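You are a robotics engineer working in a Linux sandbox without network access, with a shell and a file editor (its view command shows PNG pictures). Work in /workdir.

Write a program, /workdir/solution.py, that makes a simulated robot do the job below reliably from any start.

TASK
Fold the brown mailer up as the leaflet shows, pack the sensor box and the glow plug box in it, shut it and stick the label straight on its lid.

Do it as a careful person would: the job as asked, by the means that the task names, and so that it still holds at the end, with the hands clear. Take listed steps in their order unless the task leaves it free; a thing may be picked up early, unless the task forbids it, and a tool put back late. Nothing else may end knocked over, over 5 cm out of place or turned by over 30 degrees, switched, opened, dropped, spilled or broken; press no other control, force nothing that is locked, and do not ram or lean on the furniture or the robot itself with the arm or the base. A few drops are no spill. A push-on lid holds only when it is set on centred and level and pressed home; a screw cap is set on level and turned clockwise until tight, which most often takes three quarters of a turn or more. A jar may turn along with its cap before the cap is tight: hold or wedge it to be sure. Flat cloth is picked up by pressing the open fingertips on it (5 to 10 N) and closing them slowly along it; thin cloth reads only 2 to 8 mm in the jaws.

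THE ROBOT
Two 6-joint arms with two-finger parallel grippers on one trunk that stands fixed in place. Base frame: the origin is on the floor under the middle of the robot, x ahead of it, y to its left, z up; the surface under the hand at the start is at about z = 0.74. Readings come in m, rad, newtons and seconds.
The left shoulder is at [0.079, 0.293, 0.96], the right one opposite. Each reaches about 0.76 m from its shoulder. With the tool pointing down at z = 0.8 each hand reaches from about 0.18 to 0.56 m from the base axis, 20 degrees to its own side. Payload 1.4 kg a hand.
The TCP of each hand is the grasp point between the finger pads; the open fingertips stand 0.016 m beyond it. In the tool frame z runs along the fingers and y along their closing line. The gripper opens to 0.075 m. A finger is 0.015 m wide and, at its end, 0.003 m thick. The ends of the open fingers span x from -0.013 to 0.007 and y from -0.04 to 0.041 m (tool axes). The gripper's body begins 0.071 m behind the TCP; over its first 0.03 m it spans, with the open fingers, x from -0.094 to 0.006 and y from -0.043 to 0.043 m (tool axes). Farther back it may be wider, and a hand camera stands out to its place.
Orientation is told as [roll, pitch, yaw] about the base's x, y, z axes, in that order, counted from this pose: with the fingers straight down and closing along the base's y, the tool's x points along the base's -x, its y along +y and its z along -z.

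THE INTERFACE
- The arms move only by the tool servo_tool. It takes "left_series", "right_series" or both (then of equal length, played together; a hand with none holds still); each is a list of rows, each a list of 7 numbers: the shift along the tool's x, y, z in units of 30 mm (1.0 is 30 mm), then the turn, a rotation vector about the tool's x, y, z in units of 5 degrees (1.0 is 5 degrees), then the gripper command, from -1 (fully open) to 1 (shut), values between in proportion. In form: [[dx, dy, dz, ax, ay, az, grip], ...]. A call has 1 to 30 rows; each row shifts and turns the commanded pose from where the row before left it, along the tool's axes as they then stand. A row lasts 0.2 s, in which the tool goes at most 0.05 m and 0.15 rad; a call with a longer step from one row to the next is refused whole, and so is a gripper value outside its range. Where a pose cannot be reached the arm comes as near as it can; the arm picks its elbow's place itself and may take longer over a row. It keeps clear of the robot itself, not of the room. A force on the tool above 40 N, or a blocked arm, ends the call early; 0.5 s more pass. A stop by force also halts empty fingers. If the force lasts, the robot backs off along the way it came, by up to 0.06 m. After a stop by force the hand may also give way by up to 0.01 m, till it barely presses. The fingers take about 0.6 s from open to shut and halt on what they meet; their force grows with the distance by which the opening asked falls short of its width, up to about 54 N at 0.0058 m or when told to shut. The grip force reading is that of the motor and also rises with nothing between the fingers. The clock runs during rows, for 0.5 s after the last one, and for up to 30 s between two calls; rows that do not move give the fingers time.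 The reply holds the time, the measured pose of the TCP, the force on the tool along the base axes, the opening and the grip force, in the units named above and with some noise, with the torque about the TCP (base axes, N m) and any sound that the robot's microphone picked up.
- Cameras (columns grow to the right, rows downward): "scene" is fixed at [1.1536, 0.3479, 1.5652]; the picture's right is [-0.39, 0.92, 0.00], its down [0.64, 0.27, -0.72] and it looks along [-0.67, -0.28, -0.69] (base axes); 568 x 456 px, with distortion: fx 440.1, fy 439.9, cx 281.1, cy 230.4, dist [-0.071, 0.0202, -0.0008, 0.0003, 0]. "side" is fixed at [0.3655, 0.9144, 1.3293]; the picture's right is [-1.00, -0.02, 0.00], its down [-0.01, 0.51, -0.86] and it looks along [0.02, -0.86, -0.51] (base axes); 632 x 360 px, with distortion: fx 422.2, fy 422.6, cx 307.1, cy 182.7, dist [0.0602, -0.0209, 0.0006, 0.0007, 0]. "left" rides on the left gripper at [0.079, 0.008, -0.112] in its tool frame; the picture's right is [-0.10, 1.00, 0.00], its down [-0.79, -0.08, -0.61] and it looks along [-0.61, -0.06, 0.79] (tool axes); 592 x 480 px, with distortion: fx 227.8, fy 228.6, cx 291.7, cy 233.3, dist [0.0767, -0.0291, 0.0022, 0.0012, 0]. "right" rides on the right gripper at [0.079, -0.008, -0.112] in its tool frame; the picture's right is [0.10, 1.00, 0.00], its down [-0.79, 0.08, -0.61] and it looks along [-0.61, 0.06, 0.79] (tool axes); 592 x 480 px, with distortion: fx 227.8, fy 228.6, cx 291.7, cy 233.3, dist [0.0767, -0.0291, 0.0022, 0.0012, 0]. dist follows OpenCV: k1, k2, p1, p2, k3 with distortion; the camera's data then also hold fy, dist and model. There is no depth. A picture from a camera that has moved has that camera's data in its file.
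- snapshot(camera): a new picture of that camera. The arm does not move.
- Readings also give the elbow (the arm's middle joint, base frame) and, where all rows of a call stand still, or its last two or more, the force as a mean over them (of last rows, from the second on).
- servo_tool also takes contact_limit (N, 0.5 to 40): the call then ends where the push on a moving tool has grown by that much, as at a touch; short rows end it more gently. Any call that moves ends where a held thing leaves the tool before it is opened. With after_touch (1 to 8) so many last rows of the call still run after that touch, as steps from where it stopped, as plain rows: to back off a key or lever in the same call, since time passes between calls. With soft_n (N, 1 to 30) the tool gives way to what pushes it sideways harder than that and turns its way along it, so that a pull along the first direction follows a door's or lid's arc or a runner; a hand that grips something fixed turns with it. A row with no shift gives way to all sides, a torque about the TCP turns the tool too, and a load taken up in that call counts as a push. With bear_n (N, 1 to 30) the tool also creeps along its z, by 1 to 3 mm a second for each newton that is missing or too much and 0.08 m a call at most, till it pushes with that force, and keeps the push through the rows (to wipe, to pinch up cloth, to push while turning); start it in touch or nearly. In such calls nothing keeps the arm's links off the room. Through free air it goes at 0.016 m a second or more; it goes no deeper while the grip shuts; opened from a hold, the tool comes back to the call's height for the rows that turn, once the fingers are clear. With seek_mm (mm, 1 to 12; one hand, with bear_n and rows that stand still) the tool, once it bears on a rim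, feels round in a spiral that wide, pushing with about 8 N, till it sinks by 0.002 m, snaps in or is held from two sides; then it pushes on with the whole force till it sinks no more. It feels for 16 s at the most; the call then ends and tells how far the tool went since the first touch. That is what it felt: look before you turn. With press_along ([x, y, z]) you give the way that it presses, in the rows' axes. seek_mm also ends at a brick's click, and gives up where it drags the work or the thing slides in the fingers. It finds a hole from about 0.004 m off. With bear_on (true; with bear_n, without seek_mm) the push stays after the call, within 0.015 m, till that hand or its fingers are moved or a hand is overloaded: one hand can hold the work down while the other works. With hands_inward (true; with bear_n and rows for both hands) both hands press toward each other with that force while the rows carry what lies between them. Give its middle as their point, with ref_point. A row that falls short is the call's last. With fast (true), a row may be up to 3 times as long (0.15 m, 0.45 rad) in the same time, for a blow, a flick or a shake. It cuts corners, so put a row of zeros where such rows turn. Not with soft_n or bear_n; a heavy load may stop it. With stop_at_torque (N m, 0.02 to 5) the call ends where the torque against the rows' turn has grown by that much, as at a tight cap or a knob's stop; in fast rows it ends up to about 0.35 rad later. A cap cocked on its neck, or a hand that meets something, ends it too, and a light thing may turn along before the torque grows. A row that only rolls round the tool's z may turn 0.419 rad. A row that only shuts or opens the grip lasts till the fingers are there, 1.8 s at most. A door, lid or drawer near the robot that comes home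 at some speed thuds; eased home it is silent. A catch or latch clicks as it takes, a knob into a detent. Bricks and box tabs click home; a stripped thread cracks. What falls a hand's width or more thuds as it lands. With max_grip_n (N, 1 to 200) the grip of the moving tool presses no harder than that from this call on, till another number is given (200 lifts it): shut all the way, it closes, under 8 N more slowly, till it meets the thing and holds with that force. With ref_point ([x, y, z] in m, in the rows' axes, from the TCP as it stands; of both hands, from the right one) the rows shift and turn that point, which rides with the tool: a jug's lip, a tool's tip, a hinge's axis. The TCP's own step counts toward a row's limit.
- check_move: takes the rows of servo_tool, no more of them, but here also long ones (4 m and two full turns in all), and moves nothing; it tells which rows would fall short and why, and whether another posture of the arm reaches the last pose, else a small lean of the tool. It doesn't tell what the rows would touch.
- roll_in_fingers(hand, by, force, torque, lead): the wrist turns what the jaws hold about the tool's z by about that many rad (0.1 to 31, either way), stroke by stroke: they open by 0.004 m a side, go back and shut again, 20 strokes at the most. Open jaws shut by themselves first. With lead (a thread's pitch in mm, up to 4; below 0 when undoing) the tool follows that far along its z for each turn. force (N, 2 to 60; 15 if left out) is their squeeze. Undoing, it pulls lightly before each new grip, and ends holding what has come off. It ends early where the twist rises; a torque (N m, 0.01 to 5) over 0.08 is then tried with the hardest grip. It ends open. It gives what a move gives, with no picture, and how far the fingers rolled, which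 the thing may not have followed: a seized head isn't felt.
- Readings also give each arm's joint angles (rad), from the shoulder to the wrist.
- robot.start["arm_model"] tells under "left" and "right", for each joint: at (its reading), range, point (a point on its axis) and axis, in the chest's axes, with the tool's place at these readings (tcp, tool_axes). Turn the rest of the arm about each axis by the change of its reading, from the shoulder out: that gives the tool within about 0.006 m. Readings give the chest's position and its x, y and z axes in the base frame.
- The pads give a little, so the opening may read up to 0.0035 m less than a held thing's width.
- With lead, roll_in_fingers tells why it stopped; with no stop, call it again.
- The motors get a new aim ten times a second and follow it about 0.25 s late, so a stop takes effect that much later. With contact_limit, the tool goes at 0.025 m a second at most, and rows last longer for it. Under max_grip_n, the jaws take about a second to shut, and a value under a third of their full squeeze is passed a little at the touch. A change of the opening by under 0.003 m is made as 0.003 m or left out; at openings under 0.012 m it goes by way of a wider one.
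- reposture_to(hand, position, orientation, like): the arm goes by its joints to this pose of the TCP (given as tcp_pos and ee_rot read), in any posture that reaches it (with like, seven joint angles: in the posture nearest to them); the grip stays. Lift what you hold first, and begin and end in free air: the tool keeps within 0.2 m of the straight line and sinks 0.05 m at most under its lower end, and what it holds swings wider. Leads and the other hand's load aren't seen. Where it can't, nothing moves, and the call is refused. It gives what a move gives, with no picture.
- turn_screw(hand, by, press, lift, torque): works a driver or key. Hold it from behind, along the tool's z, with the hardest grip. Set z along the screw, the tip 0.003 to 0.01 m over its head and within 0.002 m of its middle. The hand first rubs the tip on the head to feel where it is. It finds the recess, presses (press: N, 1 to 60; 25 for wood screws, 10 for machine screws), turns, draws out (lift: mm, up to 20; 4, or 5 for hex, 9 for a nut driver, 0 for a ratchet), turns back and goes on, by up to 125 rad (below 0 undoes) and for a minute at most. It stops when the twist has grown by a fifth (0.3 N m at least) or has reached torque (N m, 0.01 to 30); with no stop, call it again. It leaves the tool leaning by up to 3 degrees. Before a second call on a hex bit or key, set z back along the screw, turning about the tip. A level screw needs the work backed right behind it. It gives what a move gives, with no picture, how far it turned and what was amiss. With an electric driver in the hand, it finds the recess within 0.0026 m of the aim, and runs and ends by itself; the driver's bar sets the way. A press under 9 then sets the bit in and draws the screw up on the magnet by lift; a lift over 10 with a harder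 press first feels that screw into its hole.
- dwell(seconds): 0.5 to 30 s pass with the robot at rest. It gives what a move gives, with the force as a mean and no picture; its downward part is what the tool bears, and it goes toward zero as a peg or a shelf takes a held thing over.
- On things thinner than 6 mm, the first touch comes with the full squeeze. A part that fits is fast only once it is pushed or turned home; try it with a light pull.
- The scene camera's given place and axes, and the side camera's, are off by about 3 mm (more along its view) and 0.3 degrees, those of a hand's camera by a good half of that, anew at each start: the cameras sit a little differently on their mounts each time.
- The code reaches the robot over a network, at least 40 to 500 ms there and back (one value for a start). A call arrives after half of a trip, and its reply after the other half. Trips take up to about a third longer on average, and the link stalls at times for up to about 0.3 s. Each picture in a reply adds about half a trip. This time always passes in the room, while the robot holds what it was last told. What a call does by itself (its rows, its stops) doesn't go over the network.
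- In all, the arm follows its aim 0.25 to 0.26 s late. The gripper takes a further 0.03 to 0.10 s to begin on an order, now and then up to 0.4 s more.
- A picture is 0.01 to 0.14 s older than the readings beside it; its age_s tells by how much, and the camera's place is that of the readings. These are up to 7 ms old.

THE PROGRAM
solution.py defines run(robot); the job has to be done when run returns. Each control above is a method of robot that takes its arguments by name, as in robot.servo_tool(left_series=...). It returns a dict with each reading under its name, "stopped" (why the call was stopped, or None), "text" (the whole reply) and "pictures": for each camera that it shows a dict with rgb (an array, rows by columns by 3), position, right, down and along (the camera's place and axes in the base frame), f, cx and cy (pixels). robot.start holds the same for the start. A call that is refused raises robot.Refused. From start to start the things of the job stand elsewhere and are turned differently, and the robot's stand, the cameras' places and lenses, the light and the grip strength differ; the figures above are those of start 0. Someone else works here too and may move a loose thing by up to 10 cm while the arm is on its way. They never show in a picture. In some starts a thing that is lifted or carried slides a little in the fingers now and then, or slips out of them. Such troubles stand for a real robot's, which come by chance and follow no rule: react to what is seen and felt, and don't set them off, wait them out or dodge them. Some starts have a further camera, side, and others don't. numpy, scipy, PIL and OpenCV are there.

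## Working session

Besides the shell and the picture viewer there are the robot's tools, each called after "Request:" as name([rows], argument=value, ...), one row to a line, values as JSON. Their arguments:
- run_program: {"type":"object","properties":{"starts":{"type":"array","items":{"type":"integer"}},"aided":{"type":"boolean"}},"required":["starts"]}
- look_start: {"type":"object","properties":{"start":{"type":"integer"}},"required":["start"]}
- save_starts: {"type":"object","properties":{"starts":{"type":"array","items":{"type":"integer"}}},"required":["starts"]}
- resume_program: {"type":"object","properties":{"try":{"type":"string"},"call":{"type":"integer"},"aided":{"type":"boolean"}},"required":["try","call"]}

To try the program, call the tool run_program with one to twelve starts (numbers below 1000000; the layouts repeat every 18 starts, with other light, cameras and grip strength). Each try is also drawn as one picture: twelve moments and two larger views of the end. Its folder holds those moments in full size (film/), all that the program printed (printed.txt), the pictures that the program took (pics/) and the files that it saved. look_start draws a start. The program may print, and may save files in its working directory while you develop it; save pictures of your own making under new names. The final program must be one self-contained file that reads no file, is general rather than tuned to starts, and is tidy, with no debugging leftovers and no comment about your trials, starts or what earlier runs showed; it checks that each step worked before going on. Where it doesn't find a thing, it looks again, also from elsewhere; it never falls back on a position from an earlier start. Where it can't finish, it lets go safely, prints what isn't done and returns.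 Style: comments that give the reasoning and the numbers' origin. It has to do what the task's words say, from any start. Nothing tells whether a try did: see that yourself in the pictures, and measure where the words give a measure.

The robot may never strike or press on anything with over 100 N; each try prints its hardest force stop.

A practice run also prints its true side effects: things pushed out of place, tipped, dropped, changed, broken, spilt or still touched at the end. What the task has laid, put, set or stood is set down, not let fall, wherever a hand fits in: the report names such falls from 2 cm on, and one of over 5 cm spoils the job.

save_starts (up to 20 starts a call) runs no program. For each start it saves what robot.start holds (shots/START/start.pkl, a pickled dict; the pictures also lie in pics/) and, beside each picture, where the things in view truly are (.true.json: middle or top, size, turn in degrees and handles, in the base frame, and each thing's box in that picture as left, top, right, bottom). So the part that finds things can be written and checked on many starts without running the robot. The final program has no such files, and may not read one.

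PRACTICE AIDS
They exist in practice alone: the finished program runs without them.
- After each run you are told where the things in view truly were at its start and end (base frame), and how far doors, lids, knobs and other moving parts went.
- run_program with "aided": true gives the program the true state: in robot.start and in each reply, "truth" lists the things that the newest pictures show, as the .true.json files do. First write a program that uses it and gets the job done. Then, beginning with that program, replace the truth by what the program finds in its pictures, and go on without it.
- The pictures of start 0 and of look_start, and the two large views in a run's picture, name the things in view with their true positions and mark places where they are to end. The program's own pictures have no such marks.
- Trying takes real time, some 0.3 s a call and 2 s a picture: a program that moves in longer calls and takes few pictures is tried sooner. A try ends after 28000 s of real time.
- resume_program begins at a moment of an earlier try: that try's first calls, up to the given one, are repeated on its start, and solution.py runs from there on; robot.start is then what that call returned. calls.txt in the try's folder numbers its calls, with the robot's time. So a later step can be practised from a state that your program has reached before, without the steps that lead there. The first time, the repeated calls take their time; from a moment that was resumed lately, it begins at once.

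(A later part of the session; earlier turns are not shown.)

```bash
cd /workdir && cat dev/harness.py dev/bench.py dev/e7.py tmp/b1.py tmp/b2.py dev/build.py
```

```text
# ================= DEV HARNESS =================
import pickle, base64, traceback, zlib
np.set_printoptions(precision=1,suppress=True,linewidth=200)
class Spy:
    def __init__(s,robot):
        s.r=robot; s.start=robot.start; s.n=0; s.log=[]; s.truth={}; s.last=robot.start; s.rig=None; s.tag=''
        s.note(robot.start)
    def note(s,r):
        for t in r.get('truth') or []: s.truth[t['name']]=t
    def __getattr__(s,name):
        f=getattr(s.r,name)
        def call(**kw):
            s.n+=1
            r=f(**kw)
            e=dict(n=s.n,name=name,kw=kw,tag=s.tag,r={k:v for k,v in r.items() if k not in('pictures','text','truth')})
            if name=='snapshot':
                c=kw['camera']; p=dict(r['pictures'][c]); p['rgb']=cv2.imencode('.png',np.asarray(p['rgb']))[1].tobytes(); e['pic']=p; e['truth']=r.get('truth'); s.note(r)
                e['q']={h:np.array(s.last[h+'_joint angles'])[JOINTS] for h in HANDS}; e['w']={h:s.last[h+'_gripper_width'] for h in HANDS}
            elif 'time_s' in r:
                s.last=r
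                x=[f'{k}: {v}' for k,v in r.items() if k not in s.start and 'allow' not in k and 'mean force' not in k and k not in('truth','pictures')]
                if r['stopped'] or x: print(f'   [{s.n}] !!',r['stopped'] or '',*x)
                if STRICT and any('out of reach' in k for k in r): s.log.append(e); raise RuntimeError('short')
            if s.rig is not None:
                e['x']=s.rig.tracker.x.copy(); e['qd']={h:s.rig.arms[h].q.copy() for h in HANDS}; e['lead']={h:s.rig.arms[h].lead.copy() for h in HANDS}; e['push']={h:s.rig.arms[h].push.copy() for h in HANDS}
                if name=='snapshot': e['cov']=s.rig.tracker.cov.astype('f8').copy()
            s.log.append(e)
            return r
        return call
SPY=None; CKPT={}; STRICT=True
def say(*a): print(f'[{SPY.n} t={SPY.last["time_s"]:.0f}]',*a)
def dump_state(g):
    d={k:v for k,v in g.__dict__.items() if k not in('robot','chains','arms','tracker','reading','fixed_cameras')}
    return dict(n=SPY.n,x=g.tracker.x.copy(),cov=g.tracker.cov.copy(),arms={h:{k:(v.copy() if hasattr(v,'copy') else v) for k,v in a.__dict__.items() if k!='chain'} for h,a in g.arms.items()},
                model=SPY.model,chest=SPY.chest,cams=g.fixed_cameras,extra=pickle.loads(pickle.dumps(d)),reading={k:v for k,v in SPY.last.items() if k not in('pictures','truth')},truth=dict(SPY.truth))
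def ckpt(g,name):
    CKPT[name]=dump_state(g); SPY.tag=name; print(f'== ckpt {name} call {SPY.n} t={SPY.last["time_s"]:.0f}')
TRUE={n:'brown mailer '+{'front':'front wall','back':'back wall','tuck':'tuck flap'}.get(n,n).replace('outer','outer wall').replace('inner','inner wall').replace('top','wall top').replace('wing','lid wing') for n in CREASES}
def short(n): return ''.join(w[0] for w in n.split()).upper() if ' ' in n else n
def true_state():
    m=SPY.truth['brown mailer']; return np.r_[m['centre'][:2],rad(m['yaw']),[rad(SPY.truth.get(TRUE[n],{}).get('now',0)) for n in CREASES]]
def text(x): return f'({x[0]*1000:.0f},{x[1]*1000:.0f},{deg(x[2]):.0f}) '+' '.join(f'{short(n)}={deg(a):.0f}' for n,a in zip(CREASES,x[3:]) if abs(a)>0.035)
def true_text():
    m=SPY.truth.get('brown mailer')
    return text(true_state())+(f" TILT {m['tilt']} z {m['centre'][2]}" if m['tilt'] else '') if m else ''
def peek(g,*cams,tag=''):
    old=SPY.tag; SPY.tag=tag or old
    for c in cams or ('scene',): SPY.snapshot(camera=c)
    SPY.tag=old; say(tag,'|',true_text())
def where(g,h,tag=''):
    M=inverse(g.tracker.frame); a=apply(M,g.tip(h)[:3,3])*1000; b=apply(M,g.goal(h)[:3,3])*1000
    say(tag,h,'at',a,'off',a-b,'F',M[:3,:3]@g.force(h),'w %.1f'%(g.width(h)*1000))
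def run(robot):
    global SPY
    SPY=Spy(robot)
    st=pickle.loads(zlib.decompress(base64.b64decode(RESUME))) if RESUME else None
    if st:
        SPY.start=dict(st['reading']); SPY.start.update(arm_model=st['model'],pictures={c:None for c in st['cams']}); SPY.start['chest position']=st['chest']; SPY.n=st['n']; SPY.last=SPY.start; SPY.truth=st['truth']
    SPY.model=SPY.start['arm_model']; SPY.chest=SPY.start['chest position']
    g=make(SPY); SPY.rig=g
    if st:
        g.tracker.x=st['x']; g.tracker.cov=st['cov']; g.__dict__.update(st['extra'])
        for h in HANDS: g.arms[h].__dict__.update(st['arms'][h])
    try: experiment(g)
    except Exception: traceback.print_exc(limit=-4)
    ckpt(g,'end')
    pickle.dump(dict(log=SPY.log,ckpt=CKPT,model=SPY.model,chest=SPY.chest,start=None if st else robot.start),open('log.pkl','wb'))
class Aided(Job):
    film=('scene',)
    def look(s,*cams):
        old=SPY.tag; SPY.tag='look'; views=[s.view(c) for c in cams or s.fixed_cameras+list(HANDS)]; SPY.tag=old
        x=true_state(); tr=s.tracker
        if np.linalg.norm(x[:2]-tr.x[:2])>0.003 or abs(wrap(x[2]-tr.x[2]))>rad(1.2): tr.expect_place(x[:3],0.001,rad(0.5))
        else: tr.loosen(0.001,rad(0.3))
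        for n,a in zip(CREASES,x[3:]): tr.expect(n,deg(a),0.5)
        f=tr.update(views,(6,4,3,3)); say('look %.2f'%f,true_text(),'err',(tr.x[:2]-x[:2])*1000,'%.1f'%deg(tr.x[2]-x[2]))
    def trace(s,label,az=None,el=None):
        M=s.tracker.frame[:3,:3].T; t=''
        for h in HANDS:
            if np.abs(s.arms[h].push[:3]).max()>0.01: t+=f" {h[0]} off{-M@s.behind(h)*1000} F{M@s.arms[h].push[:3]} w{s.width(h)*1000:.0f}"
        if az is not None:
            old=SPY.tag; SPY.tag=label
            for c in s.film: SPY.snapshot(camera=c)
            SPY.tag=old; t+=' | '+true_text()
        say(label,t.replace('[ ','[').replace('  ',' '))
def make(robot): return (Aided if AIDED else Job)(robot)
AIDED=True
def calibrate(g):
    tr=g.tracker; S=g.robot.start['pictures']
    v=g.view('scene',S['scene']); pl,sc=find_blank([v],tr); tr.expect_place(pl,0.01,0.05); tr.update([v])
    for h in HANDS: tr.update([g.view(h,S[h])],(30,20,12,8,5,3,3))
    fits=[]
    for h in HANDS:
        s=-SIDE[h]; g.park(OTHER[h])
        for d,a,lean,tw in [((0,0.04,0.15),180,0,0),((0.02,0.04,0.11),130,35,130),((0.0,0.07,0.12),80,20,160),((0.04,0.08,0.11),160,45,75),((-0.03,0.04,0.11),220,35,120),((0.0,0.12,0.10),170,25,-110)]:
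            for t in np.linspace(0,1,8):
                c=np.r_[tr.x[:2]*(1-t)+t*np.array([0.36,s*0.12]),TABLE]; T=tool(c+np.array(d)*[1,s,1],heading(s*rad(a)),lean,heading(s*rad(tw))); q=g.chains[h].angles(T)
                if g.chains[h].margin(q)>0.2 and clearance(arm_balls(g.chains[h],q,0),[BEAM])>0.03: break
            g.reach(h,Aim(T,0)); fits.append(tr.update([g.view(h)]))
    g.park(h); say('cal',np.array(fits)*100,text(tr['mailer']),'true',true_text())
"""My own rough bench model (from my measurements) with a robot-like interface, to try motions quickly."""
import os; os.environ['MUJOCO_GL']='disable'; os.environ['OPENBLAS_NUM_THREADS']='1'
from scipy.spatial import ConvexHull
import sys; sys.path.insert(0,'/workdir/dev')
import mujoco, pickle, copy
from lib import *
_D=pickle.load(open('/workdir/runs/005_start5/log.pkl','rb')); MODEL,CHEST=_D['model'],_D['chest']; del _D
def S(v): return ' '.join('%.6g'%x for x in np.ravel(v))
def Q(R): return S(Rotation.from_matrix(R).as_quat()[[3,0,1,2]])
def slab(rows,s): return np.array([(x,s*y,z) for z,x0,x1,t in rows for x in (x0,x1) for y in (0,t)])/1000
BOXES={'sensor box':((75,42,21),0.06,'0.1 0.6 0.2 1'),'glow plug box':((115,30,19),0.05,'0.1 0.2 0.8 1')}
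def xml(place,boxes,P):
    A=[];B=[];ACT=[];EQ=[]
    def mesh(name,V,extra): A.append(f'<mesh name="{name}" vertex="{S(V)}"/>'); return f'<geom type="mesh" mesh="{name}" {extra}/>'
    def panel(n):
        par,pt,ax,o=PANELS[n]; o=o.copy(); k=n.replace(' ','_')
        if n=='front': o=np.array([(-90,-54),(90,-54),(90,-120.3),(-90,-120.3)])/1000
        if 'outer' in n: o[:,1]*=0.995
        V=np.vstack([np.c_[o,np.full(len(o),z)] for z in (0.0001,CARD-0.0001)])
        s=f'<body name="{k}" '+(f'pos="{place[0]} {place[1]} {TABLE}" quat="{Q(turn(Z*place[2]))}"><freejoint name="mailer"/>' if n=='floor' else '>')
        if n!='floor':
            L=np.ptp(o@ax[:2]) if 'wing' not in n else 0.096
            s+=f'<joint name="{k}" pos="{S(pt)}" axis="{S(ax)}" stiffness="{P["k"]*L*10}" damping="{0.03*L*2}" armature="0.00005"/>'
        ex=f'class="card" density="{P["rho"]}"'
        if len(o)==4 and 'inner' not in n and 'top' not in n: c=(V.max(0)+V.min(0))/2; s+=f'<geom type="box" pos="{S(c)}" size="{S(np.ptp(V,axis=0)/2)}" {ex}/>'
        else: s+=mesh(k,V,ex)
        return s+''.join(panel(m) for m in NAMES if PANELS[m][0]==n)+'</body>'
    B.append(panel('floor'))
    for n,(x,y,a) in boxes.items():
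        sz,kg,c=BOXES[n]; B.append(f'<body name="{n}" pos="{x} {y} {TABLE+sz[2]/2000}" quat="{Q(turn(Z*a))}"><freejoint/><geom type="box" size="{S(np.array(sz)/2000)}" mass="{kg}" rgba="{c}" contype="1" conaffinity="7" friction="0.4"/></body>')
    for i,h in enumerate(HANDS):
        ch=Chain(MODEL[h],np.array(CHEST)); T,pts,axs=ch.links(ch.at); s=''; cc=f'class="arm" contype="{2<<i}" conaffinity="{7-(2<<i)}"'
        hub=pts[4]+axs[4]*((apply(T,[-0.044,0,0])-pts[4])@axs[4]); cm=np.vstack([pts[1:],apply(T,[-0.044,0,-0.135])])
        for j in range(6):
            s+=f'<body name="{h}{j}" gravcomp="1"><inertial pos="{S(cm[j])}" mass="{max(LINK_KG[j],0.2)}" diaginertia="0.001 0.001 0.001"/><joint name="{h}{j}" pos="{S(pts[j])}" axis="{S(axs[j])}" ref="{ch.at[j]}" range="{S(ch.range[j])}" frictionloss="{LAG[j]*STIFFNESS[j]*P["jf"]}" solreffriction="0.004 1" solimpfriction="0.99 0.999 0.001" armature="{0.03 if j<3 else 0.005}"/>'
            if j==1: s+=f'<geom type="capsule" fromto="{S(pts[1])} {S(pts[2])}" size="0.035" {cc}/>'
            if j==2: s+=f'<geom type="capsule" fromto="{S(pts[2])} {S(pts[3])}" size="0.033" {cc}/>'
            if j==3: s+=f'<geom type="capsule" fromto="{S(pts[3])} {S(hub+unit(pts[4]-hub)*0.05)}" size="0.03" {cc}/>'
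            if j==4: s+=f'<geom type="capsule" fromto="{S(hub)} {S(hub+unit(pts[4]-hub)*0.055)}" size="0.032" {cc}/>'
            ACT.append(f'<position joint="{h}{j}" kp="{P["ks"]/(1/STIFFNESS[j]+FLEX[j])}" kv="{7 if j<3 else 1.0}"/>')
        s+=f'<body name="{h}tip" pos="{S(T[:3,3])}" quat="{Q(T[:3,:3])}" gravcomp="1">'
        s+=f'<geom type="box" pos="-0.04 0 -0.087" size="0.054 0.045 0.015" mass="0.001" {cc}/><geom type="capsule" fromto="-0.044 0 -0.12 -0.044 0 -0.175" size="0.031" mass="0.001" {cc}/>'
        s+=f'<geom type="capsule" fromto="-0.02 0 -0.137 0.08 0 -0.137" size="0.006" mass="0.001" {cc}/><geom type="box" pos="0.088 0 -0.136" size="0.014 0.014 0.014" mass="0.001" {cc}/>'
        for sg,n in ((1,'a'),(-1,'b')):
            s+=f'<body name="{h}{n}" gravcomp="1"><joint name="{h}{n}" type="slide" axis="0 {sg} 0" range="0 0.0376" armature="0.3" damping="20"/>'
            s+=mesh(f'{h}{n}1',slab([(0,-4,7,2.8),(-3,-6,8,3.6),(-16,-10,9,7.5),(-50,-12,12,17),(-72,-12,13,21)],sg),f'mass="0.02" {cc}')
            s+=mesh(f'{h}{n}2',slab([(-15,-9,0,7),(-33,-30,0,11),(-50,-49,0,17),(-72,-70,0,21)],sg),f'mass="0.02" {cc}')
            s+=mesh(f'{h}{n}3',slab([(-56,-55,-50,18),(-62,-94,-50,20),(-72,-94,-50,21)],sg),f'mass="0.02" {cc}')+'</body>'
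        B.append(s+'</body>'*7); EQ.append(f'<joint joint1="{h}a" joint2="{h}b" solref="0.004 1" solimp="0.99 0.999 0.001"/>')
        ACT.append(f'<position joint="{h}a" kp="37000" kv="100" forcerange="-108 108"/>')
    return f'''<mujoco><compiler angle="radian"/><option timestep="0.002" integrator="implicitfast" cone="elliptic" impratio="10"><flag multiccd="enable"/></option>
<visual><global offwidth="900" offheight="700"/><headlight ambient=".45 .45 .45" diffuse=".5 .5 .5" specular="0 0 0"/></visual>
<default><geom solref="0.004 1" solimp="0.97 0.995 0.0005"/><default class="card"><geom rgba=".8 .6 .35 1" friction="{P["mc"]}" contype="1" conaffinity="7"/></default>
<default class="arm"><geom rgba=".35 .35 .38 1" friction="{P["mf"]}"/></default></default><asset>{"".join(A)}</asset>
<worldbody><light pos="1 0.6 2" dir="-0.6 -0.5 -1" diffuse=".3 .3 .3" directional="true" castshadow="false"/><geom name="table" type="plane" pos="0 0 {TABLE}" size="1 1 .1" rgba=".8 .8 .78 1" friction="{P["mt"]}" priority="1" contype="1" conaffinity="7"/>
<geom name="beam" type="box" pos="{S((BEAM[1]+BEAM[2])/2)}" size="{S((BEAM[2]-BEAM[1])/2)}" rgba=".3 .3 .3 .4" contype="1" conaffinity="7"/>{"".join(B)}</worldbody>
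<equality>{"".join(EQ)}</equality><actuator>{"".join(ACT)}</actuator></mujoco>'''
PAR=dict(k=0.25,rho=170,mt=0.4,mc=0.4,mf=0.6,jf=0.9,ks=1.0,share=0.65)
class Bench:
    Refused=RuntimeError
    def __init__(s,place=(0.37,0,-90),angles={},boxes={},**P):
        s.P={**PAR,**P}; s.m=m=mujoco.MjModel.from_xml_string(xml((place[0],place[1],rad(place[2])),boxes,s.P)); s.d=d=mujoco.MjData(m); s.boxes=list(boxes); s.boxes0=boxes
        s.ch={h:Chain(MODEL[h],np.array(CHEST)) for h in HANDS}; s.ad={h:m.joint(h+'0').qposadr[0] for h in HANDS}
        s.cj=np.array([m.joint(n.replace(' ','_')).qposadr[0] for n in CREASES]); s.ci=np.array([m.joint(n.replace(' ','_')).id for n in CREASES]); s.k0=m.jnt_stiffness[s.ci].copy()
        for n,a in angles.items():
            for k,c in enumerate(CREASES):
                if c==n or c.endswith(' '+n): d.qpos[s.cj[k]]=m.qpos_spring[s.cj[k]]=rad(a)
        s.cmd={};s.aim={};s.w={};s.wt={}; s.locked=set(); s.n=0; s.film=[]; s.ren=None; s.hits={}
        for i,h in enumerate(HANDS):
            q=s.ch[h].angles(tool([0.32,-SIDE[h]*0.3,0.98],-X)); d.qpos[s.ad[h]:][:8]=[*q,0.0375,0.0375]; s.aim[h]=q; s.cmd[h]=s.ch[h].tip(q)@inverse(TIP); s.w[h]=s.wt[h]=0.075; d.ctrl[7*i:7*i+7]=[*q,0.0375]
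        s.latch(); s.wait(0.3); s.start=s.read(); s.start.update({'arm_model':MODEL,'chest position':CHEST,'pictures':{}})
    def latch(s):
        for side in HANDS:
            k=[CREASES.index(f'{side} {n}') for n in ('outer','top','inner')]
            if side in s.locked: continue
            e=apply(inverse(s.body('floor'))@s.body(side+'_inner'),mm(SIDE[side]*END_X,0,1.4))
            if abs(e[0])>0.0845 and e[2]<0.007 and s.d.qpos[s.cj[k[1]]]+s.d.qpos[s.cj[k[2]]]>2.8:
                s.locked.add(side); s.m.qpos_spring[s.cj[k]]=np.pi/2; s.m.jnt_stiffness[s.ci[k]]=8; s.click=True
    def body(s,n): b=s.d.body(n); return pose(b.xpos,b.xmat.reshape(3,3))
    def tick(s):
        m,d=s.m,s.d
        for i,h in enumerate(HANDS):
            d.ctrl[7*i:7*i+6]+=0.1*(s.aim[h]-d.ctrl[7*i:7*i+6]); s.w[h]+=np.clip(s.wt[h]-s.w[h],-0.00125,0.00125); d.ctrl[7*i+6]=s.w[h]/2
        mujoco.mj_step(m,d,5)
        a=d.qpos[s.cj]; ref=m.qpos_spring[s.cj]; e=a-ref; over=np.abs(e)-rad(18)-(1/s.P['share']-1)*np.abs(ref)
        m.qpos_spring[s.cj]=ref+np.sign(e)*np.maximum(over,0)*0.4
        if a.max()>1.3: s.latch()
    def wait(s,t):
        for _ in range(int(t*100)): s.tick()
    def read(s):
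        r={'time_s':s.d.time,'stopped':None,'text':'','pictures':{}}
        for i,h in enumerate(HANDS):
            q=s.d.qpos[s.ad[h]:][:6].copy(); q=q+(s.d.ctrl[7*i:7*i+6]-q)*FLEX/(1/STIFFNESS+FLEX); r[h+'_joint angles']=list(np.insert(q,2,0)); r[h+'_gripper_width']=2*s.d.qpos[s.ad[h]+6]
            r[h+'_contact_force']=-np.linalg.lstsq(s.ch[h].jacobian(q).T,s.d.actuator_force[7*i:7*i+6],rcond=None)[0][:3]
        return r
    def servo_tool(s,max_grip_n=None,contact_limit=None,**kw):
        s.n+=1; rows={h:kw[h+'_series'] for h in HANDS if h+'_series' in kw}; short={}; s.click=False
        for k in range(len(next(iter(rows.values())))):
            new={}
            for h,R in rows.items():
                r=np.array(R[k]); assert np.linalg.norm(r[:3])*0.03<=0.0501 and np.linalg.norm(r[3:6])*rad(5)<=0.1501,('long row',r)
                s.cmd[h]=s.cmd[h]@pose(r[:3]*0.03,turn(r[3:6]*rad(5))); q=s.ch[h].angles(s.cmd[h]@TIP); miss=-s.ch[h].margin(q); q=s.aim[h] if miss>0.5 else np.clip(q,*s.ch[h].range.T); new[h]=(s.aim[h],q)
                if miss>0.004: short[h+' hand out of reach']=miss
                s.wt[h]=(1-r[6])/2*0.075-(0.006 if r[6]>0.999 else 0)
                if max_grip_n: s.m.actuator_forcerange[7*HANDS.index(h)+6,0]=-2*min(54,max_grip_n)
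            for t in range(20):
                for h,(a,b) in new.items(): s.aim[h]=a+(b-a)*(t+1)/20
                s.tick()
            s.note()
        s.wait(0.7); s.note(); r={**s.read(),**short}
        if s.click: r['sound']='click'
        return r
    def dwell(s,seconds): s.wait(seconds); return s.read()
    def contacts(s,least=0.3):
        out={}; f=np.zeros(6)
        for i,c in enumerate(s.d.contact):
            mujoco.mj_contactForce(s.m,s.d,i,f); n=tuple(s.m.geom(g).name or s.m.body(s.m.geom_bodyid[g]).name for g in c.geom); out[n]=out.get(n,0)+f[0]
        return {k:v for k,v in out.items() if v>least}
    def note(s):
        for k,v in s.contacts().items():
            if any(n[-1].isdigit() or n.endswith('tip') for n in k) or 'beam' in k or (k[0][:-1] in HANDS and k[1][:-1] in HANDS): s.hits[k]=max(s.hits.get(k,0),v)
    def state(s):
        T=s.body('floor'); return np.r_[T[:2,3],np.arctan2(T[1,0],T[0,0]),s.d.qpos[s.cj]]
    def text(s):
        x=s.state(); T=s.body('floor'); ab=lambda n:''.join(w[0] for w in n.split()).upper() if ' ' in n else n
        return f'({x[0]*1000:.0f},{x[1]*1000:.0f},{deg(x[2]):.0f}) up {1000*(T[2,3]-TABLE):.0f} tilt {deg(np.arccos(min(1,T[2,2]))):.0f} '+' '.join(f'{ab(n)}={deg(a):.0f}' for n,a in zip(CREASES,x[3:]) if abs(a)>0.05)
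    def shot(s,label='',az=0,el=30,span=0.44,size=(360,270)):
        m,d=s.m,s.d
        if s.ren is None:
            s.ren=[]; sph=unit(np.array([(np.cos(a)*np.cos(e),np.sin(a)*np.cos(e),np.sin(e)) for a in rad(np.arange(0,360,45)) for e in rad([-60,0,60])]))
                t,z=m.geom_type[g],m.geom_size[g]
                if t==7: i=m.geom_dataid[g]; V=m.mesh_vert[m.mesh_vertadr[i]:][:m.mesh_vertnum[i]].astype(float)
                elif t==6 and m.geom(g).name!='beam': V=np.array([(a,b,c) for a in(-1,1) for b in(-1,1) for c in(-1,1)])*z
                elif t==3 and m.body(m.geom_bodyid[g]).name[-1] not in '12': V=np.vstack([sph*z[0]+Z*z[1],sph*z[0]-Z*z[1]])
                else: continue
                H=ConvexHull(V); s.ren.append((g,V,H.simplices,H.equations[:,:3]))
        x=s.state(); a=x[2]+rad(90+az); f=np.r_[np.cos(rad(el))*heading(a)[:2],-np.sin(rad(el))]; r=heading(a-np.pi/2); R=np.array([r,np.cross(f,r),f]); w,h=size
        im=np.full((h,w,3),225,np.uint8); zb=np.full((h,w),9.0); c=np.array([x[0],x[1],0.815])
        for g,V,F,N in s.ren:
            G=d.geom_xmat[g].reshape(3,3); P=(V@G.T+d.geom_xpos[g]-c)@R.T; uv=P[:,:2]*w/span+[w/2,h/2]; n=N@G.T@R.T; col=m.geom_rgba[g][2::-1]*255; bn=m.body(m.geom_bodyid[g]).name
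            if 'ear' in bn or 'wing' in bn or bn=='tuck' or 'inner' in bn: col=col*[0.8,0.85,1.1]
            for t,nn in zip(F,n):
                if nn[2]>-1e-3: continue
                p=uv[t]; lo=np.maximum(np.floor(p.min(0)).astype(int),0); hi=np.minimum(np.ceil(p.max(0)).astype(int)+1,size)
                if (hi<=lo).any(): continue
                k=np.zeros((hi[1]-lo[1],hi[0]-lo[0]),np.uint8); cv2.fillConvexPoly(k,((p-lo)*8).astype(np.int32),1,shift=3)
                z=np.clip(P[t[0],2]-(nn[0]*(np.arange(lo[0],hi[0])[None]-p[0,0])+nn[1]*(np.arange(lo[1],hi[1])[:,None]-p[0,1]))*span/w/nn[2],P[t,2].min(),P[t,2].max())
                Zb=zb[lo[1]:hi[1],lo[0]:hi[0]]; ok=(k>0)&(z<Zb); Zb[ok]=z[ok]; im[lo[1]:hi[1],lo[0]:hi[0]][ok]=np.clip(col*(0.7+0.5*nn@unit([0.4,-0.7,-0.6])),0,255)
        im[np.abs(cv2.Laplacian(np.minimum(zb,1),cv2.CV_64F))>0.012]//=2; cv2.putText(im,label,(3,14),0,0.5,(0,0,255),1); s.film.append(im)
    def save(s): return dict(d=copy.copy(s.d),spring=s.m.qpos_spring.copy(),k=s.m.jnt_stiffness.copy(),fr=s.m.actuator_forcerange.copy(),py=copy.deepcopy((s.cmd,s.aim,s.w,s.wt,s.locked)))
    def load(s,st):
        s.d=copy.copy(st['d']); s.m.qpos_spring[:]=st['spring']; s.m.jnt_stiffness[:]=st['k']; s.m.actuator_forcerange[:]=st['fr']; s.cmd,s.aim,s.w,s.wt,s.locked=copy.deepcopy(st['py'])
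class BJob(Job):
    noise=0
    def look(s,*a,**k):
        x=s.robot.state(); s.tracker.x[:len(x)]=x+s.noise*np.r_[0.001,0.001,0.007,np.full(len(x)-3,0.03)]*np.random.randn(len(x))
    def trace(s,label,az=None,el=30):
        b=s.robot; c={k:v for k,v in b.contacts().items() if any(n[:-1] in HANDS or n[:-3] in HANDS for n in k)}
        print(f'{label:9s} t={b.d.time:.0f}',b.text(),'|',' '.join(f'{k[0]}/{k[1]}:{v:.0f}' for k,v in c.items()).replace('right','R').replace('left','L'),'| hits '+' '.join(f'{k[0]}/{k[1]}:{v:.0f}' for k,v in b.hits.items()) if b.hits else ''); b.hits={}
        for a in ([] if az is None else np.atleast_1d(az)): b.shot(label,a,el)
def start(*a,**k):
    b=Bench(*a,**k); g=BJob(b); g.look(); return b,g
def keep(b,g,name): pickle.dump((b.save(),{h:{k:v for k,v in a.__dict__.items() if k!='chain'} for h,a in g.arms.items()},g.tracker.x,g.reading,b.P,b.boxes0),open(f'/workdir/tmp/bench_{name}.pkl','wb'))
def again(name):
    st,arms,x,r,P,boxes=pickle.load(open(f'/workdir/tmp/bench_{name}.pkl','rb')); b,g=start(boxes=boxes,**P); b.load(st); g.tracker.x=x; g.reading=r
    for h in HANDS: g.arms[h].__dict__.update(arms[h])
    return b,g
import contextlib,traceback,time
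@contextlib.contextmanager
def trial(b,cols=4):
    t0=time.time()
    try: yield
    except Exception: traceback.print_exc(limit=-3); b.shot('error',60)
    print('%.0fs calls %d'%(time.time()-t0,b.n))
    if b.film: grid(b.film,cols)
def experiment(g):
    calibrate(g); ckpt(g,'cal')
    g.look('scene'); g.bring(np.array([0.41,0.06,rad(-24)])); ckpt(g,'placed')
    g.stroke('left','front'); g.look('scene'); g.stroke('left','tuck'); g.look('scene'); ckpt(g,'stroked')
    g.raise_back('left'); g.look(); ckpt(g,'back'); g.raise_front('right'); g.look(); ckpt(g,'front')
    g.bring(np.array([0.38,0.03,rad(-90)])); ckpt(g,'turned')
import sys; sys.path.insert(0,'/workdir/dev')
from bench import *
b,g=start((0.48,0.1,-60))
with trial(b):
    g.bring(np.array([0.41,0.06,rad(-24)])); g.look()
    g.stroke('left','front'); g.look(); g.stroke('left','tuck'); g.look(); b.film=[]; g.raise_back('left'); g.look(); keep(b,g,'back'); g.raise_front('right'); g.look(); keep(b,g,'front')
    g.bring(np.array([0.38,0.03,rad(-90)])); g.trace('x',0); g.look(); keep(b,g,'turned')
import sys; sys.path.insert(0,'/workdir/dev')
from bench import *
b,g=start((0.415,0.06,-22),{'front':75,'back':75,'tuck':18})
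with trial(b): g.bring(np.array([0.38,0.03,rad(-90)]))
import sys,glob,pickle,base64,zlib
# build.py exp.py [run ckpt]   |  build.py final
src=''.join(open(f).read() for f in sorted(glob.glob('/workdir/src/*.py')))
if sys.argv[1]!='final':
    res=''
    if len(sys.argv)>2:
        st=pickle.load(open(f'/workdir/runs/{sys.argv[2]}/log.pkl','rb'))['ckpt'][sys.argv[3]]
        res=base64.b64encode(zlib.compress(pickle.dumps(st))).decode(); print('resume',sys.argv[2],'call',st['n'])
    src+=open('/workdir/dev/harness.py').read()+open(sys.argv[1]).read()+f'\nRESUME={res!r}\n'
compile(src,'solution.py','exec')
open('/workdir/solution.py','w').write(src)
```

```bash
cd /workdir && cat src/40_vision.py dev/reach.py tmp/r1.py dev/show.py dev/lib.py
```

```text
# ------------------------------------------------------------------ pictures

class View:
    """One picture, its lens, and the camera's pose (read at first, then corrected)."""

    def __init__(self, camera, picture, joints):
        self.camera, self.joints = camera, joints
        self.rgb = np.asarray(picture["rgb"])
        self.height, self.width = self.rgb.shape[:2]
        self.focal = np.array([picture["f"], picture.get("fy", picture["f"])])
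        self.centre = np.array([picture["cx"], picture["cy"]])
        self.dist = np.array(picture.get("dist", np.zeros(5)), float)
        axes = np.array([picture[k] for k in ("right", "down", "along")], float).T
        self.read = pose(picture["position"], Rotation.from_matrix(axes).as_matrix())
        self.pose = self.read
        self.jitter = np.zeros(6)
        # Logarithms turn the light's strength and a camera's colour cast into plain offsets.
        logs = np.log(self.rgb.astype(np.float32) + 6)
        self.warmth = cv2.GaussianBlur(logs[..., 0] - logs[..., 2], (0, 0), 0.7)
        self.light = cv2.GaussianBlur(logs.mean(-1), (0, 0), 0.6)

    @property
    def eye(self):
        return self.pose[:3, 3]

    def project(self, P):
        """Pixels of base-frame points; those far outside the view land far outside the picture."""
        c = (np.asarray(P, float) - self.eye) @ self.pose[:3, :3]
        xy = c[..., :2] / np.maximum(c[..., 2:], 1e-3)
        x, y = xy[..., 0], xy[..., 1]
        r2 = x * x + y * y
        near = np.minimum(r2, 3.0)      # the distortion polynomial holds only inside the picture
        k1, k2, p1, p2, k3 = self.dist
        radial = 1 + near * (k1 + near * (k2 + near * k3))
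        fade = near / np.maximum(r2, 1e-12)
        u = x * radial + fade * (2 * p1 * x * y + p2 * (r2 + 2 * x * x))
        v = y * radial + fade * (2 * p2 * x * y + p1 * (r2 + 2 * y * y))
        return np.clip(np.stack([u, v], -1) * self.focal + self.centre, -2e4, 2e4)

    def rays(self, uv):
        """Base-frame directions through pixels."""
        K = np.array([[self.focal[0], 0, self.centre[0]], [0, self.focal[1], self.centre[1]], [0, 0, 1]])
        xy = cv2.undistortPoints(np.asarray(uv, float).reshape(-1, 1, 2), K, self.dist)[:, 0]
        return unit(np.c_[xy, np.ones(len(xy))] @ self.pose[:3, :3].T)

    def on_level(self, uv, z):
        """Where the rays through pixels meet the level z."""
        d = self.rays(uv)
        return self.eye + d * ((z - self.eye[2]) / np.minimum(d[:, 2], -1e-6))[:, None]

    def holds(self, uv, border=3):
        return ((uv[..., 0] > border) & (uv[..., 0] < self.width - 1 - border)
                & (uv[..., 1] > border) & (uv[..., 1] < self.height - 1 - border))

    @staticmethod
    def sample(image, uv, order=1):
        return map_coordinates(image, [uv[..., 1], uv[..., 0]], order=order, mode="nearest")

    def fill(self, mask, P, value=1):
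        cv2.fillPoly(mask, [np.round(self.project(P) * 8).astype(np.int32)], value, shift=3)


def hidden_by_panels(poses, eye, P, owner):
    """Which of the points P lie behind a panel other than their own."""
    hidden = np.zeros(len(P), bool)
    for k, name in enumerate(NAMES):
        back = inverse(poses[name])
        e, p = apply(back, eye), apply(back, P)
        rise = p[:, 2] - e[2]
        t = (CARD / 2 - e[2]) / np.where(np.abs(rise) < 1e-9, 1e-9, rise)
        ahead = (owner != k) & (t > 0) & ((1 - t) * np.linalg.norm(p - e, axis=1) > 0.004)
        hit = (e + t[:, None] * (p - e))[:, :2]
        a = PANELS[name][3]
        b = np.roll(a, -1, 0)
        spans = (a[:, 1] > hit[:, 1:]) != (b[:, 1] > hit[:, 1:])
        cross = a[:, 0] + (hit[:, 1:] - a[:, 1]) * (b[:, 0] - a[:, 0]) / np.where(b[:, 1] == a[:, 1], 1, b[:, 1] - a[:, 1])
        hidden |= ahead & ((spans & (hit[:, :1] < cross)).sum(1) % 2 == 1)
    return hidden


def mailer_mask(view, poses):
    mask = np.zeros((view.height, view.width), np.uint8)
    for name in NAMES:
        for z in (0, CARD):
            view.fill(mask, apply(poses[name], np.c_[OUTLINES[name], np.full(len(OUTLINES[name]), z)]))
    return cv2.morphologyEx(mask, cv2.MORPH_CLOSE, np.ones((3, 3), np.uint8))


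def silhouette(view, poses):
    """Points of the model that lie on its outline in this picture, with their outward pixel directions."""
    frames = np.array([poses[name] for name in NAMES])[RIM_OWNER]
    P = np.einsum("nij,nj->ni", frames[:, :3, :3], RIM_PLACE) + frames[:, :3, 3]
    N = np.einsum("nij,nj->ni", frames[:, :3, :3], RIM_NORMAL)
    up = frames[:, :3, 2]
    uv = view.project(P)
    along = view.project(P + 1e-4 * np.cross(up, N)) - uv
    n = unit(np.c_[along[:, 1], -along[:, 0]])
    n *= np.sign(((view.project(P + 1e-4 * N) - uv) * n).sum(1))[:, None]
    # Of the card's two faces, the one that stands farther out draws the outline.
    P = P + up * (CARD / 2) * np.sign(((view.project(P + 1e-4 * up) - uv) * n).sum(1))[:, None]
    uv = view.project(P)
    mask = mailer_mask(view, poses)
    free = view.holds(uv, 5)
    for d in (2.0, 4.0):
        free &= view.sample(mask, uv + d * n, 0) == 0
    return P[free], n[free], RIM_OWNER[free]


def find_edges(view, P, n, reach, blocked):
    """Pixel offsets along n to where brown card ends, and which of them were found."""
    steps = np.arange(-reach - 3, reach + 3.01, 0.5)
    line = view.project(P)[:, None] + steps[None, :, None] * n[:, None]
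    warmth, light = view.sample(view.warmth, line), view.sample(view.light, line)
    usable = view.holds(line, 1) & (view.sample(blocked, line, 0) == 0)
    # Card is about 0.45 warmer than the table; the dark gripper and the shadowed floor give no edge.
    drop = (warmth[:, :-6] - warmth[:, 6:]) * usable[:, :-6] * usable[:, 6:]
    drop *= (light[:, 6:] > np.log(55)) & (light[:, :-6] > np.log(28))
    steps = steps[3:-3]
    best = np.clip(np.argmax(drop * (1 - 0.35 * np.abs(steps) / reach), 1), 3, len(steps) - 4)
    rows, window = np.arange(len(P))[:, None], best[:, None] + np.arange(-3, 4)
    peak = drop[rows[:, 0], best]
    weight = np.maximum(drop[rows, window] - 0.5 * peak[:, None], 1e-6)
    seen = usable[:, len(usable[0]) // 2] if len(P) else np.zeros(0, bool)
    return (weight * steps[window]).sum(1) / weight.sum(1), peak > 0.17, seen


ANCESTRY = np.zeros((len(NAMES), len(CREASES)), bool)
for _k, _name in enumerate(NAMES):
    while _name != "floor":
        ANCESTRY[_k, CREASES.index(_name)] = True
        _name = PANELS[_name][0]


def twist_pose(T, twist):
    """T shifted by twist[:3] and turned in place by twist[3:]."""
    return pose(T[:3, 3] + twist[:3], turn(twist[3:]) @ T[:3, :3])


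class Tracker:
    """One Kalman filter for the mailer, both arms' errors and the fixed cameras' errors.

    The mailer's outline is known, so each picture of it both finds the mailer and
    calibrates the camera that took it, and with a hand camera the arm.
    """

    def __init__(self, chains):
        self.chains = chains
        spreads = {"mailer": np.r_[0.1, 0.1, 1.0, np.full(len(CREASES), 1e-3)]}
        spreads.update({hand: ARM_SPREAD for hand in HANDS})
        spreads.update({camera: np.r_[[0.004] * 3, [rad(0.3)] * 3] for camera in ("scene", "side")})
        ends = np.cumsum([len(s) for s in spreads.values()])
        self.part = {key: slice(end - len(s), end) for (key, s), end in zip(spreads.items(), ends)}
        self.x = np.zeros(ends[-1])
        self.cov = np.diag(np.concatenate(list(spreads.values())) ** 2)

    def __getitem__(self, key):
        return self.x[self.part[key]]

    @property
    def frame(self):
        return pose([self.x[0], self.x[1], TABLE], turn(Z * self.x[2]))

    def angle(self, crease):
        return deg(self.x[3 + CREASES.index(crease)])

    def doubt(self, crease):
        i = 3 + CREASES.index(crease)
        return deg(np.sqrt(self.cov[i, i]))

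    def _forget(self, i, value, spread):
        self.x[i] = value
        self.cov[i, :] = self.cov[:, i] = 0
        self.cov[i, i] = spread ** 2

    def expect(self, crease, angle, spread):
        """Start afresh on a crease that has been worked on (degrees)."""
        self._forget(3 + CREASES.index(crease), rad(angle), rad(spread))

    def expect_place(self, place, spread, turn_spread):
        for i, s in enumerate((spread, spread, turn_spread)):
            self._forget(i, place[i], s)

    def loosen(self, spread, turn_spread):
        """The mailer may have slid by about this much."""
        self.cov[:3, :3] += np.diag([spread, spread, turn_spread]) ** 2

    def camera_pose(self, view, error=None):
        error = self[view.camera] if error is None else error
        if view.camera not in HANDS:
            return twist_pose(view.read, error)
        chain, q = self.chains[view.camera], view.joints[view.camera]
        seat = inverse(chain.tip(q)) @ view.read
        return chain.tip(q, error) @ twist_pose(seat, np.r_[error[19:22], error[16:19]])

    def place(self, view):
        view.pose = twist_pose(self.camera_pose(view), view.jitter)

    def _camera_slope(self, view):
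        """How the camera's pose changes with each of its error terms."""
        error = self[view.camera]
        T = self.camera_pose(view)
        moved = [self.camera_pose(view, error + 1e-5 * e) for e in np.eye(len(error))]
        return np.array([np.r_[M[:3, 3] - T[:3, 3], turn_of(M[:3, :3] @ T[:3, :3].T)] for M in moved]).T / 1e-5

    def robot_mask(self, view):
        """Pixels that the arms may cover, drawn as rows of discs along their links."""
        mask = np.zeros((view.height, view.width), np.uint8)
        for hand in HANDS:
            if hand == view.camera:
                continue
            chain, q = self.chains[hand], view.joints[hand]
            points, T = chain.links(q)[1], chain.tip(q, self[hand])
            wrist, palm = apply(T, [-0.044, 0, -0.17]), apply(T, [-0.044, 0, -0.10])
            rods = [(points[0], points[2], 0.055), (points[2], points[3], 0.055), (points[3], points[4], 0.05),
                    (points[4], wrist, 0.045), (wrist, palm, 0.045)]
            for a, b, radius in rods:
                P = np.linspace(a, b, 12)
                depth = (P - view.eye) @ view.pose[:3, 2]
                for uv, d in zip(view.project(P), depth):
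                    if d > 0.05 and view.holds(uv, -150):
                        cv2.circle(mask, tuple(uv.astype(int)), int(view.focal[0] * radius / d), 1, -1)
        return mask

    def _slopes(self, view, poses, P, n, owner):
        """Change of each point's pixel along n with the mailer's state and with the camera's pose."""
        uv = view.project(P)
        g = np.stack([((view.project(P + 1e-5 * e) - uv) * n).sum(1) for e in (X, Y, Z)], 1) / 1e-5
        moment = np.cross(P, g)
        columns = [g[:, 0], g[:, 1], (moment - np.cross(poses["floor"][:3, 3], g))[:, 2]]
        for i, name in enumerate(CREASES):
            point, axis = apply(poses[name], PANELS[name][1]), poses[name][:3, :3] @ PANELS[name][2]
            columns.append((moment - np.cross(point, g)) @ axis * ANCESTRY[owner, i])
        return np.array(columns).T, -np.c_[g, moment - np.cross(view.eye, g)]

    def update(self, views, reaches=(12, 8, 5, 3, 3)):
        """Fit everything to the outline in these pictures, searching that many pixels round by round.

        Returns the share of the expected outline that was found in place.
        """
        prior, information = self.x.copy(), np.linalg.inv(self.cov)
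        slope = [self._camera_slope(view) for view in views]
        blocked = []
        for view in views:
            self.place(view)
            blocked.append(self.robot_mask(view))
        # Play in the joints leaves each hand picture about 0.6 mm and 0.1 degrees off the arm's model.
        play = {True: np.r_[[0.0006] * 3, [rad(0.1)] * 3], False: np.r_[[0.0002] * 3, [rad(0.02)] * 3]}
        size, count = len(self.x), len(views)
        for reach in reaches:
            poses, found = panel_poses(self["mailer"]), []
            for view, mask in zip(views, blocked):
                self.place(view)
                P, n, owner = silhouette(view, poses)
                offset, good, seen = find_edges(view, P, n, reach, mask)
                by_mailer, by_camera = self._slopes(view, poses, P, n, owner)
                J = np.zeros((len(P), size + 6 * count))
                J[:, self.part["mailer"]] = by_mailer
                J[:, self.part[view.camera]] = by_camera @ slope[len(found)]
                J[:, size + 6 * len(found):][:, :6] = by_camera
                found.append((J, offset, good, seen, owner))
            J, offset, good, seen, owner = (np.concatenate(part) for part in zip(*found))
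            known = np.diag(np.r_[np.zeros(size), np.concatenate([play[v.camera in HANDS] for v in views]) ** -2.0])
            known[:size, :size] = information
            away = np.r_[self.x - prior, np.concatenate([view.jitter for view in views])]
            step, rest = np.zeros(len(away)), offset
            for _ in range(4):
                # Neighbouring points share their errors, so each counts as 1.2 px, not its true 0.3 px.
                weight = good / (1 + (rest / max(0.7, reach / 4)) ** 2) / max(1.2, reach / 3) ** 2
                normal = (J.T * weight) @ J + known
                step = np.linalg.solve(normal, (J.T * weight) @ offset - known @ away)
                rest = offset - J @ step
            self.x += step[:size]
            for view, jitter in zip(views, step[size:].reshape(-1, 6)):
                view.jitter = view.jitter + jitter
        self.cov = np.linalg.inv(normal)[:size, :size]
        for view in views:
            self.place(view)
        return (good & (np.abs(rest) < 1.5)).sum() / max(1, (good | seen).sum())


def find_blank(views, tracker):
    """Rough x, y and yaw of the flat blank: its outline is slid and turned over a map of brown."""
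    cell, cells = 0.005, 260
    origin = np.array([-0.15, -0.65])
    grid = np.stack(np.meshgrid(*[origin[i] + cell * np.arange(cells) for i in (0, 1)]), -1)
    level = np.dstack([grid, np.full(grid.shape[:2], TABLE + CARD)])
    votes = np.zeros(grid.shape[:2], np.float32)
    for view in views:
        tracker.place(view)
        uv = view.project(level)
        light, warmth = view.sample(view.light, uv), view.sample(view.warmth, uv)
        usable = view.holds(uv) & (view.sample(tracker.robot_mask(view), uv, 0) == 0)
        table = usable & (light > np.percentile(light[usable], 75))
        extra = warmth - np.median(warmth[table])
        votes += usable * (light > np.median(light[table]) - 1.1) * np.clip((extra - 0.22) / 0.1, -1, 1)
    best, half = (-np.inf,), 62
    for yaw in rad(np.arange(-180, 180, 3)):
        shape = np.zeros((2 * half + 1,) * 2, np.uint8)
        for name in NAMES:
            corners = PANELS[name][3] @ turn(Z * yaw)[:2, :2].T / cell + half
            cv2.fillPoly(shape, [np.round(corners * 8).astype(np.int32)], 1, shift=3)
        pattern = 2.0 * shape - cv2.dilate(shape, np.ones((9, 9), np.uint8))
        score = cv2.matchTemplate(votes, pattern.astype(np.float32), cv2.TM_CCORR)
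        row, column = np.unravel_index(np.argmax(score), score.shape)
        best = max(best, (score[row, column] / shape.sum(), *(origin + cell * (np.array([column, row]) + half)), yaw))
    return np.array(best[1:]), best[0]
import sys; sys.path.insert(0,'/workdir/dev')
from bench import *
CH={h:Chain(MODEL[h],np.array(CHEST)) for h in HANDS}
def frames(P):
    P=np.array(P,float); T=np.zeros((len(P),4,4)); c,s=np.cos(rad(P[:,2])),np.sin(rad(P[:,2]))
    T[:,0,0]=T[:,1,1]=c; T[:,0,1]=-s; T[:,1,0]=s; T[:,2,2]=T[:,3,3]=1; T[:,:2,3]=P[:,:2]; T[:,2,3]=TABLE; return T
def judge(hand,aim,P):
    q=CH[hand].angles(frames(P)@aim.at); m=CH[hand].margin(q); qq=np.nan_to_num(q)
    slack=np.minimum(qq-CH[hand].range[:,0],CH[hand].range[:,1]-qq); m=np.where(m==-1,-1,np.minimum(m,(3.1-qq[:,2]-0.0)*9))
    return m,slack.argmin(1)+1,clearance(arm_balls(CH[hand],qq,aim.width or 0),[BEAM])
def table(needs,P):
    print(' '*14+' '.join('%3.0f,%3.0f,%4.0f'%(p[0]*100,p[1]*100,p[2]) for p in P))
    for name,hand,aim in needs:
        m,j,c=judge(hand,aim,P); print('%-13s '%name+' '.join('   far      ' if a==-1 else ('%4.0f J%d '%(deg(a),b))+('B%3.0f'%(d*1000) if d<0.03 else '    ') for a,b,d in zip(m,j,c)))
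def region(needs,yaws,xs=np.arange(0.46,0.27,-0.03),ys=np.arange(0.18,-0.13,-0.03)):
    rows=['']*len(xs)
    for yaw in yaws:
        P=[(x,y,yaw) for x in xs for y in ys]; sc=np.full(len(P),9.)
        for name,hand,aim in needs:
            m,j,c=judge(hand,aim,P); sc=np.minimum(sc,np.minimum(deg(m)/2,c*1000/4))
        for i,r in enumerate(sc.reshape(len(xs),-1)): rows[i]+=''.join('.' if v<0 else str(int(v)) for v in r)+'  '
    print('     '+''.join('%-13d'%y for y in yaws)); print('\n'.join('%.2f '%x+r for x,r in zip(xs,rows)))
def mkstate(cx,cy,yaw,**ang):
    x=np.r_[cx,cy,rad(yaw),np.zeros(len(CREASES))]
    for n,a in ang.items():
        n=n.replace('_',' ')
        for k,c in enumerate(CREASES):
            if c==n or c.endswith(' '+n): x[3+k]=rad(a)
    return x
def off_panel(C,name,T):
    p=apply(inverse(T),C); o=PANELS[name][3]; e=np.roll(o,-1,0)-o; w=p[...,None,:2]-o
    t=np.clip((w*e).sum(-1)/(e*e).sum(-1),0,1); d=np.linalg.norm(w-t[...,None]*e,axis=-1).min(-1); cr=e[:,0]*w[...,1]-e[:,1]*w[...,0]
    ins=(np.abs(p[...,0])<0.09)&(p[...,1]<-0.054)&(p[...,1]>-0.1203) if name=='front' else (cr>=-2e-5).all(-1)|(cr<=2e-5).all(-1)
    return np.hypot(np.where(ins,0,d),np.maximum(np.abs(p[...,2]-CARD/2)-CARD/2,0))
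def rate(hand,Ts,states,width=0,skip=2,names=NAMES,other=None):
    """Ts (N,4,4) in mailer frame -> joint margin deg, clearance mm from panels, table, beam, other; worst over states"""
    out=np.full((len(Ts),5),999.)
    for i,st in enumerate(states):
        P=panel_poses(st); q=CH[hand].angles(P['floor']@Ts); m=CH[hand].margin(q); out[:,0]=np.minimum(out[:,0],deg(m)); ok=out[:,0]>0
        if not ok.any(): break
        C,r=arm_balls(CH[hand],q[ok],width); keep=np.ones(len(r),bool); keep[:skip]=False; keep[9:9+skip]=False; Ck,rk=C[:,keep],r[keep]
        new=np.c_[np.min([(off_panel(Ck,n,P[n])-rk).min(1) for n in names],0),(Ck[...,2]-rk-TABLE).min(1),clearance((C,r),[BEAM]),
                  np.ones(len(C)) if other is None else apart((C,r),arm_balls(CH[OTHER[hand]],CH[OTHER[hand]].angles(P['floor']@other.at),other.width or 0))]*1000
        out[ok,1:]=np.minimum(out[ok,1:],new)
    return out
def search(hand,side,points,states,cams=range(-180,180,15),leans=range(0,70,8),tos=range(-180,180,15),top=5,need=(15,8,5,20,35),**k):
    G=[(p,c,l,t) for p in points for l in leans for t in (tos if l else [0]) for c in cams]
    Ts=np.array([at(side,g[0],*g[1:]).at for g in G]); R=rate(hand,Ts,states,**k); sc=np.where(R[:,0]>0,(R/np.array(need)).min(1),-9)
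    for i in np.argsort(-sc)[:top]: print('  %.2f'%sc[i],G[i],R[i].round().astype(int))
import sys; sys.path.insert(0,'/workdir/dev')
from reach import *
PL=((0.38,0.03,-90),(0.36,0.08,-86),(0.39,0.0,-94))
print('holder')
S=[mkstate(*p,front=f,back=f,tuck=18,ear=76,left_outer=90,left_top=90,left_inner=90,right_outer=95,right_top=t,right_inner=t) for p in PL for f,t in ((75,30),(90,50))]+[mkstate(*PL[0],front=75,back=75,right_front_ear=140,right_back_ear=140)]
for x in (-5,-20): search('left','right',[(x,0,2.8)],S,leans=range(20,60,5),tos=range(120,241,15),top=2,skip=3,names=NAMES[1:])
H=at('right',(-10,0,2.8),180,38,180)
for wall,sg in (('front',-1),('back',1)):
    print(wall)
    for a in (0,45,90,140):
        w=76+12*np.cos(rad(a)); k={'front':76,'back':76,'right_front_ear':76,'tuck':18,'right_inner':15}; k.update({wall:w,f'right_{wall}_ear':a})
        S=[mkstate(*p,**k) for p in PL]; p=tuple(int(v) for v in on_panel(f'right {wall} ear',(128,sg*88,-5),ear=a,**{wall:w}))
        print(a,[rate('right',at('right',p,*o).at[None],S,skip=2,other=H).round()[0].astype(int) for o in ((0,45,-15),(-135,50,-10),(-90,50,0),(-45,45,-20))])
        search('right','right',[p],S,leans=range(16,70,8),tos=range(-90,91,15),top=2,skip=2,other=H,need=(20,6,10,30,40))
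import sys; sys.path.insert(0,'/workdir/dev')
from lib import *
# show.py run cols size [first last] [cams]   -> crops about the mailer for fixed cameras
D=load(sys.argv[1]); cols=int(sys.argv[2]); size=int(sys.argv[3]); lo=int(sys.argv[4]) if len(sys.argv)>4 else 0; hi=int(sys.argv[5]) if len(sys.argv)>5 else 1e9
cams=sys.argv[6].split(',') if len(sys.argv)>6 else None; span=float(sys.argv[7]) if len(sys.argv)>7 else 0.2
ims=[]
for e in D['snaps']:
    if not lo<=e['n']<=hi or (cams and cams!=['all'] and e['kw']['camera'] not in cams): continue
    v,tr=getview(D,e); im=v.rgb[:,:,::-1]
    if v.camera not in HANDS:
        c=np.r_[tr.x[:2],0.79]; uv=v.project(c); r=span*v.focal[0]/np.linalg.norm(c-v.eye); s=size/(2*r)
        im=cv2.warpAffine(im,np.array([[s,0,size/2-s*uv[0]],[0,s,size*0.4-s*uv[1]]]),(size,int(size*0.8)),flags=cv2.INTER_CUBIC)
    else: im=cv2.resize(im[::-1,::-1],(size,int(size*0.8)),interpolation=cv2.INTER_AREA)
    im=im.copy(); cv2.putText(im,f"{e['n']} {v.camera} {e['tag']}",(3,14),0,0.5,(0,0,255),2); ims.append(im)
print(len(ims)); grid(ims,cols)
import glob, pickle, sys, json, os
sys.path.insert(0,'/workdir/tmp')
for _f in sorted(glob.glob('/workdir/src/*.py')): exec(compile(open(_f).read(),_f,'exec'))
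np.set_printoptions(precision=2,suppress=True,linewidth=200)
def draw(view,state,sc=1):
    im=cv2.resize(view.rgb[:,:,::-1],None,fx=sc,fy=sc,interpolation=cv2.INTER_CUBIC); poses=panel_poses(state)
    frames = np.array([poses[name] for name in NAMES])[RIM_OWNER]
    P = np.einsum("nij,nj->ni", frames[:, :3, :3], RIM_PLACE) + frames[:, :3, 3]
    hid=hidden_by_panels(poses,view.eye,P,RIM_OWNER)
    for uv in view.project(P[~hid]): cv2.circle(im,tuple((((uv+0.5)*sc-0.5)*8).astype(int)),4,(255,0,0),-1,cv2.LINE_AA,3)
    return im
def grid(ims,cols,out='/workdir/tmp/a.png'):
    H=max(i.shape[0] for i in ims);W=max(i.shape[1] for i in ims)
    ims=[cv2.copyMakeBorder(np.ascontiguousarray(i),0,H-i.shape[0],0,W-i.shape[1],0) for i in ims]
    while len(ims)%cols: ims.append(np.zeros_like(ims[0]))
    cv2.imwrite(out,np.vstack([np.hstack(ims[i:i+cols]) for i in range(0,len(ims),cols)]))
def load(run):
    D=pickle.load(open(f'/workdir/runs/{run}/log.pkl','rb'))
    D['chains']={h:Chain(D['model'][h],np.array(D['chest'])) for h in HANDS}
    D['snaps']=[e for e in D['log'] if 'pic' in e]
    return D
def getview(D,e):
    p=dict(e['pic']); p['rgb']=cv2.imdecode(np.frombuffer(p['rgb'],np.uint8),1)
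    v=View(e['kw']['camera'],p,e['q']); tr=Tracker(D['chains']); tr.x=e['x'].copy(); tr.cov=e['cov'].copy(); tr.place(v); v.widths=e['w']
    return v,tr
```

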